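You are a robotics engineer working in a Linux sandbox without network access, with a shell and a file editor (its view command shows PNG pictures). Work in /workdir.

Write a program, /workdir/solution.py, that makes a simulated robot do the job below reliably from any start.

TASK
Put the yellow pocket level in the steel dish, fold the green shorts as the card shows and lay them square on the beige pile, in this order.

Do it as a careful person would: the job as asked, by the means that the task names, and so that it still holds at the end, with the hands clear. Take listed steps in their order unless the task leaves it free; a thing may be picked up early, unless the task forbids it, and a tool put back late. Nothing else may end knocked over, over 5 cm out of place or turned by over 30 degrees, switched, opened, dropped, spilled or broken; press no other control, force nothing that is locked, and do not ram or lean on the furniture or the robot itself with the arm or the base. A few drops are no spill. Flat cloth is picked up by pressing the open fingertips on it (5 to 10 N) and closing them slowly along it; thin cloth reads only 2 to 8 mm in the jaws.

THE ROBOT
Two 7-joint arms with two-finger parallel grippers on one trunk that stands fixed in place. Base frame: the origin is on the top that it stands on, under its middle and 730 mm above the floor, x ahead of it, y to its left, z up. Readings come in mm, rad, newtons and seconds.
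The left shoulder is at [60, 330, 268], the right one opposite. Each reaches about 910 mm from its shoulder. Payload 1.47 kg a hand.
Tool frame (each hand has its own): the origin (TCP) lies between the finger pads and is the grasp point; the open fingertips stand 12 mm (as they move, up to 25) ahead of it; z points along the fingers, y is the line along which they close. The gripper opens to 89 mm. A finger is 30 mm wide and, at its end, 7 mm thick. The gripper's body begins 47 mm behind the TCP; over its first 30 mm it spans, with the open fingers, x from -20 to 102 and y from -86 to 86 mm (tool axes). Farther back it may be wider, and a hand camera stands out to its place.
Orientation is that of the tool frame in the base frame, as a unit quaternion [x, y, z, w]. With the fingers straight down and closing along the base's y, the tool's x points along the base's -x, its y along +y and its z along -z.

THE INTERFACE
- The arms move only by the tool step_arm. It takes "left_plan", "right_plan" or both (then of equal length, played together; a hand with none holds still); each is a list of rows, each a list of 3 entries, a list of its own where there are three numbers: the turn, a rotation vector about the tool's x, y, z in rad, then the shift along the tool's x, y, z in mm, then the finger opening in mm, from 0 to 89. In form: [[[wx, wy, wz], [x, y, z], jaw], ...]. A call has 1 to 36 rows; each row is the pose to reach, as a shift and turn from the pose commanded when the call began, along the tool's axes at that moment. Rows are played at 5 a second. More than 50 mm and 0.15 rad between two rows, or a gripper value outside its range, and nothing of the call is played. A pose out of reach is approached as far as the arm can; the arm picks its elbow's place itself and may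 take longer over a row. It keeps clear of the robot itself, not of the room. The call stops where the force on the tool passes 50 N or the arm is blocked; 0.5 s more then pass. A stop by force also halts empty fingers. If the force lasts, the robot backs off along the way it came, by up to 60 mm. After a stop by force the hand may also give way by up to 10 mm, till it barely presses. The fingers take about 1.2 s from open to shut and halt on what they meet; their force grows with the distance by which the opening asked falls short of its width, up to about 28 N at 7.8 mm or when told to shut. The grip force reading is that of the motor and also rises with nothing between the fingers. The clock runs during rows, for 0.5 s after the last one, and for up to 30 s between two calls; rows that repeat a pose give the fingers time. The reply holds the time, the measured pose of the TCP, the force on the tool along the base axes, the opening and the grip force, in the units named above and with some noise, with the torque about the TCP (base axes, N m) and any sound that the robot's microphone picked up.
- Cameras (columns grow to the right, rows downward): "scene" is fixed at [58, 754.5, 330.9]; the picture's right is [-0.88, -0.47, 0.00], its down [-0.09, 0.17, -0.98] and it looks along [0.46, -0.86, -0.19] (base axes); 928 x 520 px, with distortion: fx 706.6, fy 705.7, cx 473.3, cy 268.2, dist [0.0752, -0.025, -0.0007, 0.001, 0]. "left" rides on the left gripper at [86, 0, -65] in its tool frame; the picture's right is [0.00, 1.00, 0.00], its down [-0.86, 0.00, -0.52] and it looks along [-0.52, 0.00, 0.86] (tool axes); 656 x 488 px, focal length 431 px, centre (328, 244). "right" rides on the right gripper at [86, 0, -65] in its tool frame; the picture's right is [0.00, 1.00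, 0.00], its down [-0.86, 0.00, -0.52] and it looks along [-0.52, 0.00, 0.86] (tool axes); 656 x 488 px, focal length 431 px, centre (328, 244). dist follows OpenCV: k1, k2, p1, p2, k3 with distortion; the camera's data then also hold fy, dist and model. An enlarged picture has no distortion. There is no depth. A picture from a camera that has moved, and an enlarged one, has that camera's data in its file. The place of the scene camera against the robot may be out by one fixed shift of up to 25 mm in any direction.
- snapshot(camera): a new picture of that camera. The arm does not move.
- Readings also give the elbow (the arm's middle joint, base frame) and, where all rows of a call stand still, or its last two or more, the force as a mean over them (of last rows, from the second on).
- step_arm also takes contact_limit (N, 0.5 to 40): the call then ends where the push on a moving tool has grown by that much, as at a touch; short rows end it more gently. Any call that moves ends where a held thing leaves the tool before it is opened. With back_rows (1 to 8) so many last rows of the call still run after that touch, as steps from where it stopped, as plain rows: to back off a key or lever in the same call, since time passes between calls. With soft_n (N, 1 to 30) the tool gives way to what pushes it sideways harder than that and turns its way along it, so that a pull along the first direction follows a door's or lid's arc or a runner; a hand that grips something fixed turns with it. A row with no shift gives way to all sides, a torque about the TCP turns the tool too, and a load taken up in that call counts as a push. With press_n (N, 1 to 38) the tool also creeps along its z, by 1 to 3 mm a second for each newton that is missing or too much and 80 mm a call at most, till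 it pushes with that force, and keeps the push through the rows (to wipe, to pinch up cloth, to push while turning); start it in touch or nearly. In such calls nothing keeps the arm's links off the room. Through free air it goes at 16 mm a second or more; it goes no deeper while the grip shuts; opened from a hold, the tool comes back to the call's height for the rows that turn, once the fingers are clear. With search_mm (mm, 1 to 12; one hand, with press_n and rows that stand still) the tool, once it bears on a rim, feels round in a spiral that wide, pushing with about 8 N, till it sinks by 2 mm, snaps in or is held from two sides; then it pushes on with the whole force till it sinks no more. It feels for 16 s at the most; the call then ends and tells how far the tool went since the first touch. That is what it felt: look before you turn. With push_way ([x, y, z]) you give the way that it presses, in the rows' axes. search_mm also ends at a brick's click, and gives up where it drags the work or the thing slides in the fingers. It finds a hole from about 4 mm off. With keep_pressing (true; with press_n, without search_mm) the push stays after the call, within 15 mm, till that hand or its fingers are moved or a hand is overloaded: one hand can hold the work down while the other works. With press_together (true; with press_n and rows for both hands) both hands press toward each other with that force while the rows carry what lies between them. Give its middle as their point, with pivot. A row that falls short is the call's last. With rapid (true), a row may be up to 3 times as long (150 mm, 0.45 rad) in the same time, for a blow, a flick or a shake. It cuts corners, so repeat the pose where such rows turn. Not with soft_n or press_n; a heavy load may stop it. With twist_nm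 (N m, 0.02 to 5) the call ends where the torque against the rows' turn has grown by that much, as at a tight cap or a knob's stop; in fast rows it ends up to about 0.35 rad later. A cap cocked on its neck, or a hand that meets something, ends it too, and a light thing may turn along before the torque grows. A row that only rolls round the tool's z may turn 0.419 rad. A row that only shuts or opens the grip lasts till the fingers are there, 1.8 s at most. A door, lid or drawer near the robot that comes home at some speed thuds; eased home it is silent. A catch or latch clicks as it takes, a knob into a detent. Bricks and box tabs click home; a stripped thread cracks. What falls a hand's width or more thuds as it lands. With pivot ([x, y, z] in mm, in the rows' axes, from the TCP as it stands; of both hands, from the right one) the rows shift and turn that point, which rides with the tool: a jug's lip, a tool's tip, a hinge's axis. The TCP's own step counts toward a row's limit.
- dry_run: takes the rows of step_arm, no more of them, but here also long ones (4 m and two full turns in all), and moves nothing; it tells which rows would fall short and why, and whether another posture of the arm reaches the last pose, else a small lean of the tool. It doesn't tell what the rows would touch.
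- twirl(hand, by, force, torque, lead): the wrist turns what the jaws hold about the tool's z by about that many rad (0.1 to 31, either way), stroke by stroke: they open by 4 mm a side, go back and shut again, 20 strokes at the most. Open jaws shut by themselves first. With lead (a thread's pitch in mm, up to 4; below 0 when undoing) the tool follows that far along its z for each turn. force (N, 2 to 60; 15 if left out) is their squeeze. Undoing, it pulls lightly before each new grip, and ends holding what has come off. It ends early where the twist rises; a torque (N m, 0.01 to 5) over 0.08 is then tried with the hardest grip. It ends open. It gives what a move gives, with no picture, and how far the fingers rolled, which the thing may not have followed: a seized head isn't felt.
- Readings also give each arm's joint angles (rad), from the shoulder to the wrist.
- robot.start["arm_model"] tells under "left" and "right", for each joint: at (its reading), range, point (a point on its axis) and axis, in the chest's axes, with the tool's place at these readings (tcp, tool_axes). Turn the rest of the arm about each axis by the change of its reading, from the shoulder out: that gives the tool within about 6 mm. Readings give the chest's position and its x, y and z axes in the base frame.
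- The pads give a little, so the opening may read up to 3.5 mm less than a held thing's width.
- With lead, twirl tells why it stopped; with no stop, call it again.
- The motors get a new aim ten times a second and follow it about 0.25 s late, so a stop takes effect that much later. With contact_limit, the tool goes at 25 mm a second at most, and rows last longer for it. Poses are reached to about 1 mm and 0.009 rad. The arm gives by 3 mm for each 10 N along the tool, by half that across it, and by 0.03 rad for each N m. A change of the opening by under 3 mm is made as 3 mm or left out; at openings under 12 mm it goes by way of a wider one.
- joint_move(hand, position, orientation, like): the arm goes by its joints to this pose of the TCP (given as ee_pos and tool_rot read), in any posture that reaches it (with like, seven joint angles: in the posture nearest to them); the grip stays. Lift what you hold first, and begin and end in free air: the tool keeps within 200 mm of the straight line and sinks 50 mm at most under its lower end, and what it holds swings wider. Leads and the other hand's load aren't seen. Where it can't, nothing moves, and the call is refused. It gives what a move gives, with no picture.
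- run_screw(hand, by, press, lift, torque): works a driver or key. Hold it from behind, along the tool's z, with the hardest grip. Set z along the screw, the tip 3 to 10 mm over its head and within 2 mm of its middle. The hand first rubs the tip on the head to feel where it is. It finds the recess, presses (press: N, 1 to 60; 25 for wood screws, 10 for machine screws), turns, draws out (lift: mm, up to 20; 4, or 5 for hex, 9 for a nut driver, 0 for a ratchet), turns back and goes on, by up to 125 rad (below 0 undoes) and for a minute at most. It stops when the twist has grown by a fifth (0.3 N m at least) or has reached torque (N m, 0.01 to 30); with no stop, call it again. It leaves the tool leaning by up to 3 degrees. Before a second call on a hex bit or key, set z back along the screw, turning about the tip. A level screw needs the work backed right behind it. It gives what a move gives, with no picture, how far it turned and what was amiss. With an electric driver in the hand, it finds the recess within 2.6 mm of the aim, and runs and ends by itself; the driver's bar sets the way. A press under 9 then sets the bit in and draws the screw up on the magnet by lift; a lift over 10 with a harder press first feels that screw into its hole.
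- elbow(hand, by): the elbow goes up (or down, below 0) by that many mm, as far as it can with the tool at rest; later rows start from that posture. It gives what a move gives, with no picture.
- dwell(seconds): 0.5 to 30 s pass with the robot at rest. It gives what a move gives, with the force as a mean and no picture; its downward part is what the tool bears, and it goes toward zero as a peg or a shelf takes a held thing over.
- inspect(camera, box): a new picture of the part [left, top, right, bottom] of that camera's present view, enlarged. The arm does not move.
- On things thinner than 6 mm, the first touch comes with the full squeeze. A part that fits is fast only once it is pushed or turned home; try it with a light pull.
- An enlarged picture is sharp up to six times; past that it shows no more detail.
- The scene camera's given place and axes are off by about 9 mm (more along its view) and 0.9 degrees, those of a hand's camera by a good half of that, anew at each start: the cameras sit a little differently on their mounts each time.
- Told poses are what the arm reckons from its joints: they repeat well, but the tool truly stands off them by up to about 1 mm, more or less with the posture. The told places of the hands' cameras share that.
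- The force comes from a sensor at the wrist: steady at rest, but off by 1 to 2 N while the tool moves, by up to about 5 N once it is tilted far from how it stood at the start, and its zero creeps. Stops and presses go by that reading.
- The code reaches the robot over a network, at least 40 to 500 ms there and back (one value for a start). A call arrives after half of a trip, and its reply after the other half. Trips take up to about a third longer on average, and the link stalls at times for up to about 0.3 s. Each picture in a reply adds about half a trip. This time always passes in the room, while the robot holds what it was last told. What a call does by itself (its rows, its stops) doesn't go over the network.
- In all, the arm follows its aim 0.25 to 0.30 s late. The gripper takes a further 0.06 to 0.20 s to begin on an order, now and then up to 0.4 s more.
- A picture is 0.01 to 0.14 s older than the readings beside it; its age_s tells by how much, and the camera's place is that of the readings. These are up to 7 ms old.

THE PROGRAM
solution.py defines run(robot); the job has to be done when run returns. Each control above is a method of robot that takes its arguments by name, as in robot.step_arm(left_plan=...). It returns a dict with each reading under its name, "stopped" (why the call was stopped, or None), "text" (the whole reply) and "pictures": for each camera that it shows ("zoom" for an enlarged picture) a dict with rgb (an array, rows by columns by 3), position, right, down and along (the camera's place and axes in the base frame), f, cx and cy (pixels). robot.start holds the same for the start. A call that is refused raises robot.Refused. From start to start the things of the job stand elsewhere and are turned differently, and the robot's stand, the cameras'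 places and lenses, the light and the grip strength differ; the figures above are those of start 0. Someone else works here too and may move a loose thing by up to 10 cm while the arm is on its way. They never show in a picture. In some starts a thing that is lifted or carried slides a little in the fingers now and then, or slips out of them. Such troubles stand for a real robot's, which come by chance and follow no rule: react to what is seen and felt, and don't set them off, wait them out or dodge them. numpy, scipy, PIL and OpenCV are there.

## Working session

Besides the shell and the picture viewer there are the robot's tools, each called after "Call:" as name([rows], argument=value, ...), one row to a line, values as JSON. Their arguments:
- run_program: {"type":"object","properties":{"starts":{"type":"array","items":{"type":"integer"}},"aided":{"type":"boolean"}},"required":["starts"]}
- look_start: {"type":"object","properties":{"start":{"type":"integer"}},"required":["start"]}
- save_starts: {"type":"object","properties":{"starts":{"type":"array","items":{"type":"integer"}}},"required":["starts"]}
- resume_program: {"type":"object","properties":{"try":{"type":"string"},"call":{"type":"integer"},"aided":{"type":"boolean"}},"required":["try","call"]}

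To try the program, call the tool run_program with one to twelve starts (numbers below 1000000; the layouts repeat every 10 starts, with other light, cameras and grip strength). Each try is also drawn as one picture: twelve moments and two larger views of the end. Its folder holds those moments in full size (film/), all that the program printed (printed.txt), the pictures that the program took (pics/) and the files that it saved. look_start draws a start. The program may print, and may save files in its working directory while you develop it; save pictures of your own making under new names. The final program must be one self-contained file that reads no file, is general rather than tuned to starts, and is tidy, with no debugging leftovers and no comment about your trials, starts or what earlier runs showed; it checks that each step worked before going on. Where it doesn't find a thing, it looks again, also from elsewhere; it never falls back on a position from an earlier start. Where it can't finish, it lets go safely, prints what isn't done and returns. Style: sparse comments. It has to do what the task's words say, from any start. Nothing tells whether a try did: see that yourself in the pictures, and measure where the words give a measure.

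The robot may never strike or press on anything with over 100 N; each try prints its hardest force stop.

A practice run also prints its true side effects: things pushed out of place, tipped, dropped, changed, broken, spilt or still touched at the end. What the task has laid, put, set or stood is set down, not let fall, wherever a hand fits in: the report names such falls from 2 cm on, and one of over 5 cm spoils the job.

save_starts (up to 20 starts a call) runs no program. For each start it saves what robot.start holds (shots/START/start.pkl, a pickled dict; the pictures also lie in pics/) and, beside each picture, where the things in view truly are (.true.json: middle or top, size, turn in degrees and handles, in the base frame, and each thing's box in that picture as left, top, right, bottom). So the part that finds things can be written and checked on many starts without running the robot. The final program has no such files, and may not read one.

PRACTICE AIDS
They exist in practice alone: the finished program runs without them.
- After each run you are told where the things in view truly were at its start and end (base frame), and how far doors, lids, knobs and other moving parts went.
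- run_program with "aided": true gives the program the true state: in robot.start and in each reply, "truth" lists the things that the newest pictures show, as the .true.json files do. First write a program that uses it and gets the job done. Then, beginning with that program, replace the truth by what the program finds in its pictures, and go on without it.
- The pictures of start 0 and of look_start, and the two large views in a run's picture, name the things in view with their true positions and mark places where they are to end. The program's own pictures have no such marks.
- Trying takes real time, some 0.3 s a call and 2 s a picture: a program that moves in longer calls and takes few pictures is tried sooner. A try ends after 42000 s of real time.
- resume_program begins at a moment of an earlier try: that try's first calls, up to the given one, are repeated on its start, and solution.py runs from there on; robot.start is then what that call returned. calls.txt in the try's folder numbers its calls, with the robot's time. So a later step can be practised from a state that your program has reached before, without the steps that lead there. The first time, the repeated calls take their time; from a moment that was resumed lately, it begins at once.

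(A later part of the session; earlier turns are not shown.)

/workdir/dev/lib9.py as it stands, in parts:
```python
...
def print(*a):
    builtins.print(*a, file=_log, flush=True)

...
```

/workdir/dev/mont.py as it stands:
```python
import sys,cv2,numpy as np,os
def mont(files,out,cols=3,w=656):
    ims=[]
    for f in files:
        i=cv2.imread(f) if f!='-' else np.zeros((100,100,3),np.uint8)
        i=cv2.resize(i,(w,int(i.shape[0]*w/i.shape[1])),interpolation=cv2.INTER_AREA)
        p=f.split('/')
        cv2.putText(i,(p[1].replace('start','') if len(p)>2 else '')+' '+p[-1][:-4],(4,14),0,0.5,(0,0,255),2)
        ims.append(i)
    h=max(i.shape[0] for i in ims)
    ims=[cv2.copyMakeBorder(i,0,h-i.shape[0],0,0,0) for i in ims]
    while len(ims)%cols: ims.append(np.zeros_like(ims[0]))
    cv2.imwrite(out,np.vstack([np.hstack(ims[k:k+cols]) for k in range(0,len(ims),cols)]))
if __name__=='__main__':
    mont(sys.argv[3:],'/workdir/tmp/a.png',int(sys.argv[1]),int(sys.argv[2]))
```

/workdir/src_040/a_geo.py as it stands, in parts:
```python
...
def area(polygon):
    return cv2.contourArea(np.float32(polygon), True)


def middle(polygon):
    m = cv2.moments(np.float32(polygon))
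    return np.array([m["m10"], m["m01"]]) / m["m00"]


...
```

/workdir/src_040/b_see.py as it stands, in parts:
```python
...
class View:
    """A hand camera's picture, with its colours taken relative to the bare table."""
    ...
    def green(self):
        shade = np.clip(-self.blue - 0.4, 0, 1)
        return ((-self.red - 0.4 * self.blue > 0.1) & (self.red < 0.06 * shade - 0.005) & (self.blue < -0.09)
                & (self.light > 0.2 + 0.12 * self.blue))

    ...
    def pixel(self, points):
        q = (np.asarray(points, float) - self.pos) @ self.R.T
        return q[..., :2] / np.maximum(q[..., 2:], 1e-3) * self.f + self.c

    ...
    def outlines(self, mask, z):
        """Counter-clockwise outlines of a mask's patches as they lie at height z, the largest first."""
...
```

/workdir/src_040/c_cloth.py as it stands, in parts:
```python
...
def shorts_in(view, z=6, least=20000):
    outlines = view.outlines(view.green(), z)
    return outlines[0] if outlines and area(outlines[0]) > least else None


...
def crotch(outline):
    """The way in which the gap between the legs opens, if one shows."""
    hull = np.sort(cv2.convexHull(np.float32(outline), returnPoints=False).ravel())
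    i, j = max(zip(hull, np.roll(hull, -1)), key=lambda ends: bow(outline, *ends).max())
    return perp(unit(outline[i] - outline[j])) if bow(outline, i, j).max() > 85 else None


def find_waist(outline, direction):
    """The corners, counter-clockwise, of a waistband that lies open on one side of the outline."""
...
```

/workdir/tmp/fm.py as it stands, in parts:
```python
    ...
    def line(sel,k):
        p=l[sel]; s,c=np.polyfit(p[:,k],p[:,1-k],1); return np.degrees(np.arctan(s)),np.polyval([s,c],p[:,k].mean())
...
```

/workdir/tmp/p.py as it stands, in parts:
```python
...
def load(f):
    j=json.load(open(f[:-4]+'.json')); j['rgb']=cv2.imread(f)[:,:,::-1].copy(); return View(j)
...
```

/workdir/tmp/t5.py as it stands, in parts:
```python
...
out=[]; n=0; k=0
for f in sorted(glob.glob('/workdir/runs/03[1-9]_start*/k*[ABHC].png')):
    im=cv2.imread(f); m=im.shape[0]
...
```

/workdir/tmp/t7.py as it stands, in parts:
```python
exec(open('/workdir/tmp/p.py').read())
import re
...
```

View /workdir/tmp/a.png

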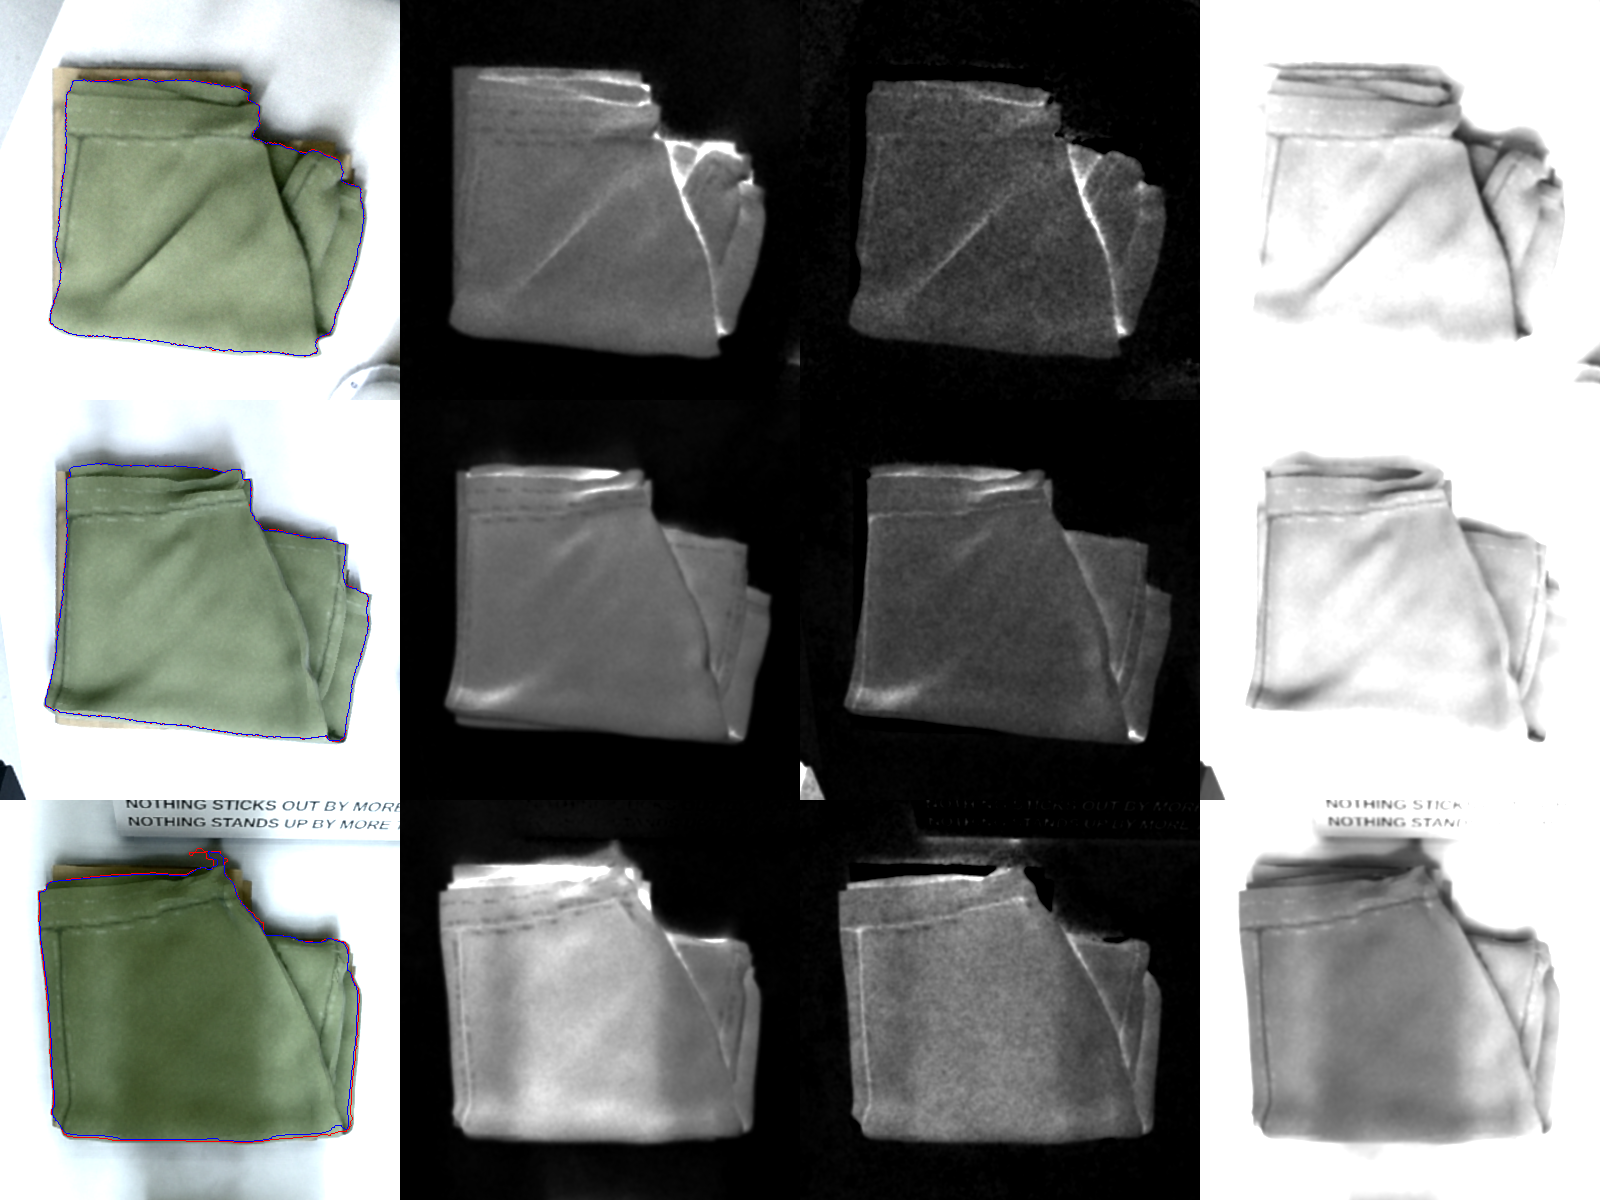

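```bash
cd /workdir; sed -i 's/^    strict=.*/    ch=-v.blue*v.light; strict=g\&(ch>0.62*np.median(ch[g]))/' tmp/t7.py; python3 tmp/t7.py | cut -c1-12,48-; ls runs/041_start216/pics/*scene.png; python3 dev/mont.py 3 620 runs/041_start216/k10C.png runs/041_start216/k11D.png $(ls runs/041_start216/pics/*scene.png | tail -3 | head -1) runs/041_start214/k04H.png runs/041_start214/k05C.png runs/041_start214/k06D.png
```

```text
041_start200-14.3 -294.4  260.7    4.3] [ 0.   0.  -1.2 -0.9]
041_start202-21.9 -278.1  249.    -2. ] [-0. -0.  0. -0.]
041_start203-23.  -285.9  252.8    5.4] [ 0.  -0.1 -0.2 -0.5]
041_start204-26.  -314.1  251.2    0.1] [ 0.   0.1  0.  -0. ]
041_start205-27.  -277.5  242.5    6.6] [-0.1  0.1  0.1  0.1]
041_start206-11.8 -318.9  266.5    4.6] [ 2.7  0.1 -0.5 -0.1]
041_start207-13.5 -290.2  257.7    4.7] [ 0.  -0.1 -0.  -0. ]
041_start208-12.9 -309.8  281.1   11.6] [  1.1   0.9 -17.1  -1.2]
041_start209-21.7 -309.3  252.3    2.5] [ 0.1  0.6 -0.  -0.1]
039_start180-12.5 -303.2  265.4    8.8] [ 0.1  0.2 -1.1 -1.1]
039_start181-15.4 -323.3  267.6    3.2] [ 0.   2.3  0.1 -0. ]
039_start182-12.8 -288.1  271.4   -1.4] [-0.2  0.  -0.7 -1.8]
039_start183-10.8 -277.8  298.3   61.5] [ 0.   0.  -1.2 -2.4]
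039_start184-18.5 -328.3  265.     5.8] [ 1.2  1.2 -2.1 -0.7]
039_start185-22.5 -318.5  271.7    3. ] [ 0.5  0.7 -0.7 -0. ]
039_start186  1.8 -327.6  270.7   -4.3] [ 0.2  0.1 -0.7 -0.8]
039_start187 -9.4 -286.8  262.7    5.7] [-0.1 -0.  -0.1 -1.1]
039_start189-26.1 -308.5  260.5    2.4] [0.  0.1 0.  0. ]
039_start194-50.8 -324.3  254.8    3.2] [ 0.7  0.8  0.  -0. ]
039_start196  1.  -285.4  269.     2.7] [-0.  -0.  -1.3  0. ]
runs/041_start216/pics/000_scene.png
runs/041_start216/pics/106_scene.png
runs/041_start216/pics/130_scene.png
runs/041_start216/pics/168_scene.png
runs/041_start216/pics/186_scene.png
runs/041_start216/pics/210_scene.png
runs/041_start216/pics/246_scene.png
runs/041_start216/pics/284_scene.png
runs/041_start216/pics/301_scene.png
```

View /workdir/tmp/a.png

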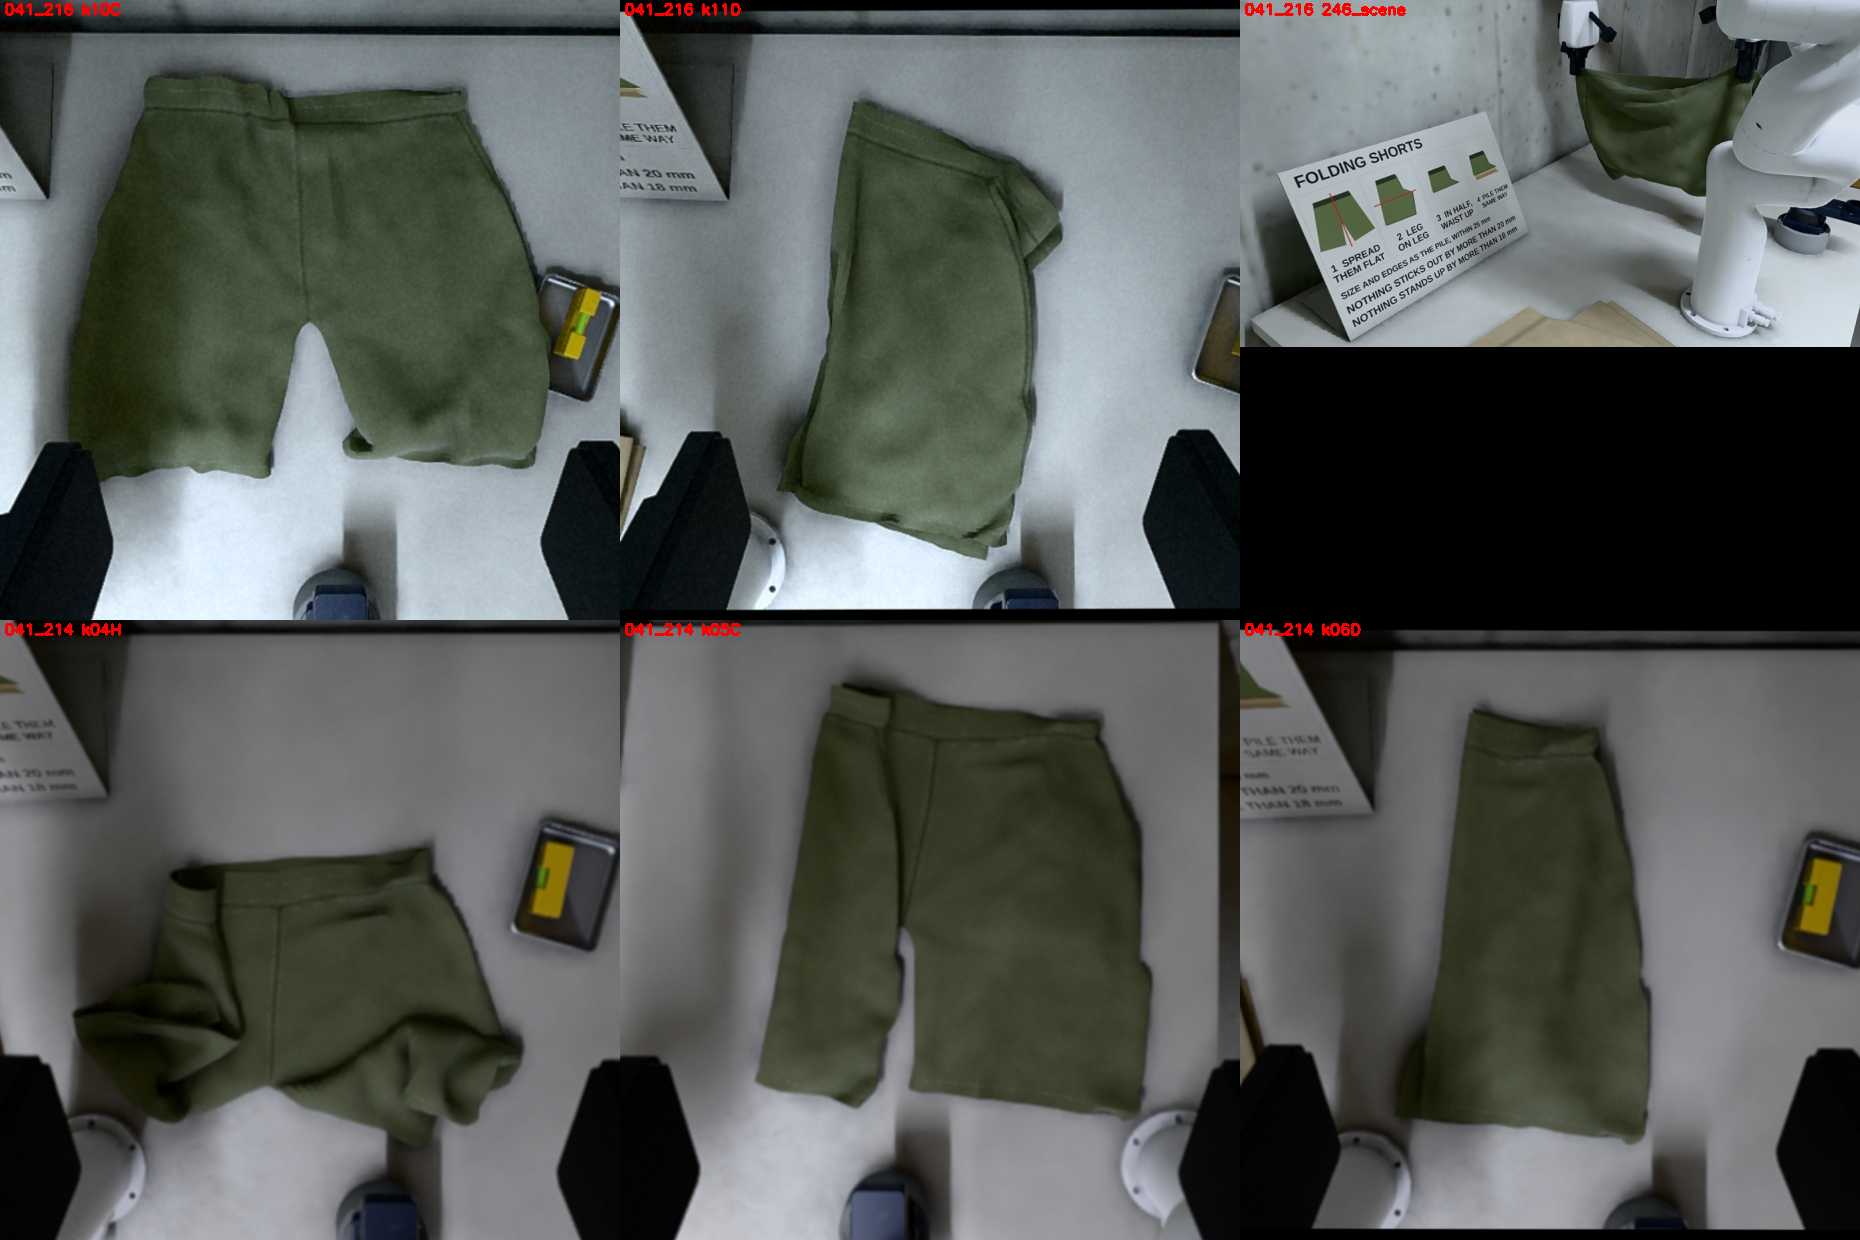

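```bash
cd /workdir; grep -n snapshot runs/041_start214/calls.txt | awk '$2>270 && $2<300'; ls runs/041_start214/pics | grep png | tr '\n' ' '; echo; for d in runs/036_* runs/039_* runs/041_*; do awk -v d=${d##*/} '/^spread/{s=1} s&&/pinched/{p=$0} s&&/carried/&&!c{c=$0} /^== k..D/{getline; t=$0} /^leg on leg/{match(p,/g[0-9.]+ .*g[0-9.]+/); split(p,a,"|"); match(a[2],/g[0-9.]+/); g1=substr(a[2],RSTART,RLENGTH); match(a[3],/g[0-9.]+/); g2=substr(a[3],RSTART,RLENGTH); split(c,b,"|"); match(b[3],/g[0-9.]+/); g3=substr(b[3],RSTART,RLENGTH); match(t,/own_corners=[^ ]*/); print d,g1,g2,g3,substr(t,RSTART+12,RLENGTH-12),$4,$6,$8; s=0;c=""}' $d/log.txt; done
```

```text
154:154 275.0 s snapshot
158:158 279.5 s snapshot
166:166 298.5 s snapshot
000_left.png 000_right.png 000_scene.png 005_right.png 009_left.png 011_left.png 014_left.png 016_left.png 020_right.png 023_right.png 025_right.png 027_right.png 033_right.png 047_right.png 051_left.png 057_right.png 066_left.png 071_left.png 078_scene.png 086_right.png 090_right.png 098_scene.png 107_left.png 113_right.png 114_left.png 123_scene.png 131_left.png 145_left.png 156_scene.png 164_left.png 166_left.png 169_left.png 174_left.png 183_right.png 187_right.png 196_left.png 202_right.png 203_left.png 214_scene.png 221_left.png 226_left.png 234_right.png 238_right.png 247_scene.png 253_left.png 257_left.png 265_scene.png 272_left.png 
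036_start160 g4.4 g6.4 g6.0 [[142,-18,2],[110,-44,9],[493,-321,23],[507,-306,13]] (639,-221,-48.4) 491 271
036_start161 g4.4 g7.8 g6.3 [[94,42,2],[93,12,12],[561,9,36],[555,8,10]] (605,172,-11.9) 474 260
036_start162 g3.6 g6.0 g4.8 [[156,-5,3],[130,-40,13],[508,-296,24],[485,-307,7]] (635,-220,-50.9) 491 271
036_start163 g5.0 g7.3 g5.6 [[118,69,2],[98,0,9],[570,0,20],[579,21,16]] (606,186,-6.0) 483 253
036_start165 g4.3 g6.5 g4.7 [[91,67,2],[119,-16,16],[573,20,8],[562,38,1]] (613,187,-10.1) 493 269
036_start166 g4.4 g6.8 g6.0 [[101,44,7],[107,-8,2],[571,21,36],[573,21,11]] (611,178,-10.5) 475 269
036_start167 g3.2 g10.2 g9.9 [[101,8,21],[189,-41,3],[619,6,7],[570,13,7]] (620,180,-4.0) 511 279
036_start168 g4.3 g7.2 g5.2 [[133,-42,21],[144,1,2],[494,-298,14],[500,-311,44]] (622,-218,-50.7) 478 261
036_start169 g4.8 g9.6 g4.8 [[139,-4,13],[117,-35,13],[493,-313,41],[483,-302,23]] (634,-213,-48.8) 492 268
036_start175 g3.8 g7.0 g6.1 [[114,28,4],[110,-12,15],[572,13,18],[548,23,10]] (611,180,-8.9) 477 268
036_start176 g3.9 g10.4 g10.1 [[107,62,11],[105,-5,13],[570,5,11],[547,17,8]] (611,168,-12.0) 484 268
039_start180 g6.4 g7.6 g6.8 [[125,16,20],[109,-31,7],[471,-324,4],[475,-294,1]] (617,-209,-52.0) 486 280
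039_start181 g7.2 g6.4 g6.0 [[107,58,16],[101,10,15],[569,10,26],[568,25,12]] (611,191,-12.1) 473 271
039_start182 g4.5 g5.9 g5.6 [[85,28,10],[100,6,8],[552,-27,28],[552,-44,13]] (624,114,-19.8) 482 268
039_start183 g3.9 g8.2 g5.9 [[99,33,12],[97,29,33],[566,18,27],[561,28,14]] (614,192,-12.6) 482 271
039_start184 g4.0 g7.3 g5.9 [[86,30,6],[114,17,17],[575,20,27],[556,30,19]] (619,192,-12.3) 485 273
039_start185 g4.0 g6.0 g6.0 [[92,13,3],[101,21,26],[561,1,35],[563,25,21]] (612,181,-10.8) 479 265
039_start186 g4.0 g10.4 g10.0 [[94,38,6],[108,3,20],[571,8,10],[560,29,13]] (612,186,-12.8) 465 280
039_start187 g3.9 g7.5 g6.5 [[94,16,4],[97,19,20],[561,15,38],[572,30,5]] (615,195,-11.3) 482 264
039_start189 g4.1 g4.9 g4.3 [[112,22,16],[101,16,6],[552,-35,26],[557,-18,7]] (635,118,-19.9) 487 275
039_start194 g4.1 g11.2 g10.4 [[93,41,2],[103,21,15],[558,8,28],[563,28,17]] (616,190,-12.9) 480 272
039_start196 g3.4 g9.9 g9.5 [[112,21,9],[103,22,29],[561,14,31],[557,26,23]] (605,191,-11.1) 469 257
041_start200 g4.1 g5.9 g5.9 [[136,-5,2],[122,-7,28],[489,-287,33],[492,-307,13]] (626,-208,-51.2) 478 264
041_start202 g4.0 g6.3 g5.3 [[105,14,12],[102,6,23],[552,-46,40],[555,-35,17]] (626,119,-17.6) 478 269
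041_start203 g4.0 g6.4 g5.2 [[93,44,1],[114,6,14],[574,25,30],[562,33,11]] (616,194,-10.7) 486 269
041_start204 g4.9 g6.6 g5.9 [[112,70,2],[98,20,13],[567,17,27],[572,34,11]] (612,206,-7.3) 496 256
041_start205 g3.6 g6.4 g5.2 [[123,21,10],[115,-7,14],[574,5,32],[567,11,8]] (605,181,-7.9) 463 259
041_start206 g5.7 g6.1 g5.7 [[92,33,2],[105,6,13],[572,19,25],[566,29,9]] (610,193,-11.3) 471 271
041_start207 g4.0 g7.9 g6.4 [[86,28,15],[99,10,19],[557,38,31],[569,37,5]] (610,204,-9.6) 489 273
041_start208 g4.4 g6.1 g5.2 [[128,-3,1],[116,-18,16],[485,-316,33],[491,-291,11]] (629,-210,-51.8) 475 272
041_start209 g4.0 g8.0 g8.0 [[96,40,2],[100,12,14],[553,-41,29],[546,-37,12]] (630,116,-20.6) 478 278
041_start214 g4.0 g6.7 g5.1 [[144,285,14],[115,12,12],[569,67,41],[546,113,1]] (605,202,-6.5) 470 232
041_start216 g5.6 g8.8 g5.6 [[86,21,23],[64,46,2],[520,4,5],[532,22,7]] (582,203,-3.8) 500 239
```

```bash
cd /workdir; python3 dev/mont.py 3 620 runs/041_start214/pics/183_right.png runs/041_start214/pics/187_right.png runs/041_start201/k07C.png runs/041_start216/pics/238_left.png runs/041_start216/pics/222_left.png runs/036_start167/k05C.png 2>&1 | tail -1; ls runs/041_start216/pics | grep png | tr '\n' ' '
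```

```text
AttributeError: 'NoneType' object has no attribute 'shape'
000_left.png 000_right.png 000_scene.png 005_right.png 009_left.png 011_left.png 014_left.png 016_left.png 020_right.png 023_right.png 025_right.png 031_right.png 044_right.png 048_left.png 054_right.png 063_left.png 068_left.png 086_left.png 092_right.png 093_left.png 106_scene.png 114_left.png 120_right.png 121_left.png 130_scene.png 138_left.png 141_left.png 146_left.png 156_right.png 160_right.png 168_scene.png 174_left.png 179_left.png 186_scene.png 193_left.png 199_right.png 200_left.png 210_scene.png 217_left.png 235_left.png 246_scene.png 253_left.png 256_left.png 259_left.png 263_left.png 271_right.png 275_right.png 284_scene.png 290_left.png 294_left.png 301_scene.png 308_left.png 
```

```bash
cd /workdir; python3 dev/mont.py 3 620 runs/041_start214/pics/183_right.png runs/041_start214/pics/187_right.png runs/041_start201/k07C.png runs/041_start216/pics/235_left.png runs/041_start216/pics/217_left.png runs/036_start167/k05C.png 2>&1 | tail -1
```

```text
(no output)
```

View /workdir/tmp/a.png

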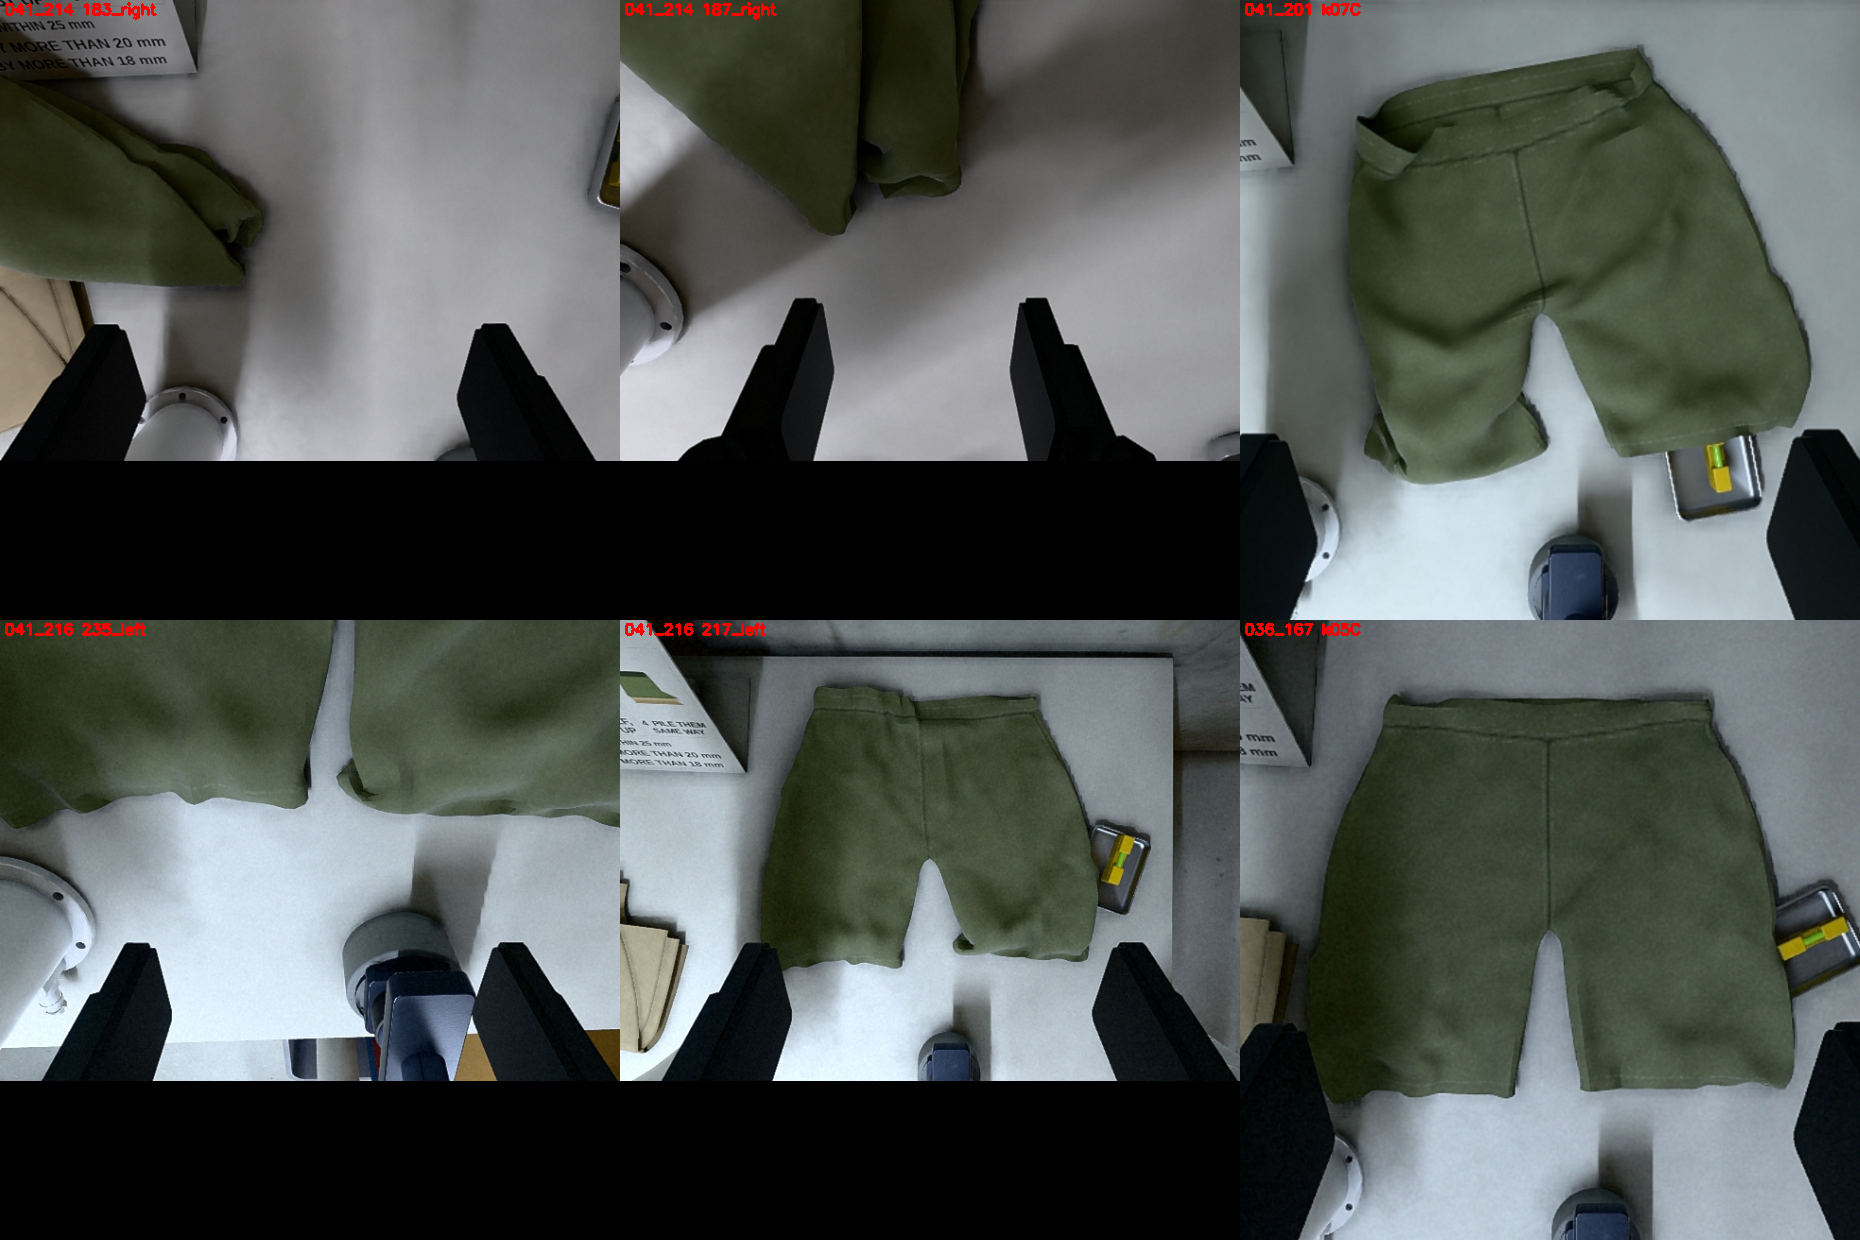

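```bash
cd /workdir; cat > tmp/t8.py <<'EOF'
exec(open('/workdir/tmp/p.py').read())
out=[]
for f in sorted(glob.glob('/workdir/runs/03[1-9]_start*/k*[ABHC].png')+glob.glob('/workdir/runs/041_start*/k*[ABHC].png')):
    if '/037_' in f: continue
    im=cv2.imread(f); m=im.shape[0]
    v=View(dict(rgb=im[:,:,::-1],right=[0,-1,0],down=[-1,0,0],along=[0,0,-1],position=np.array([0,0,1100.]),f=1000,cx=m/2,cy=m/2))
    o=shorts_in(v,0)
    if o is None: continue
    w=next(filter(None,(find_waist(o,d) for d in ((180,) if f[-5]=='B' else (0,-35,35,180)))),None)
    if w and (area(o)<128000 or crotch(o) is None) or not w and f[-5]=='H':
        if w: cv2.line(im,*[tuple(v.pixel([*c.point,0]).round().astype(int).tolist()) for c in w],(0,0,255),4)
        cv2.putText(im,f[14:-4].replace('_start',' ')+' %.0f %s'%(area(o)/1000,'' if crotch(o) is None else 'X'),(5,40),0,1.3,(0,0,255),3); out.append((not w,area(o),cv2.resize(im,(230,230))))
out=[o[2] for o in sorted(out,key=lambda o:o[:2])]
print(len(out))
while len(out)%8: out.append(out[0]*0)
cv2.imwrite('/workdir/tmp/a.png',np.vstack([np.hstack(out[i:i+8]) for i in range(0,len(out),8)]))
v=load('/workdir/runs/041_start214/pics/187_right.png'); print([(round(area(o)),middle(o)) for o in v.outlines(v.green(),5)], v.light[150:180,280:340].mean(), v.blue[150:180,280:340].mean(), v.red[150:180,280:340].mean())
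EOF
python3 tmp/t8.py
```

```text
61
[(10790, array([271.1, 333.4])), (5253, array([330.3, 279.1]))] 0.21763739 -0.65210974 -0.07829867
```

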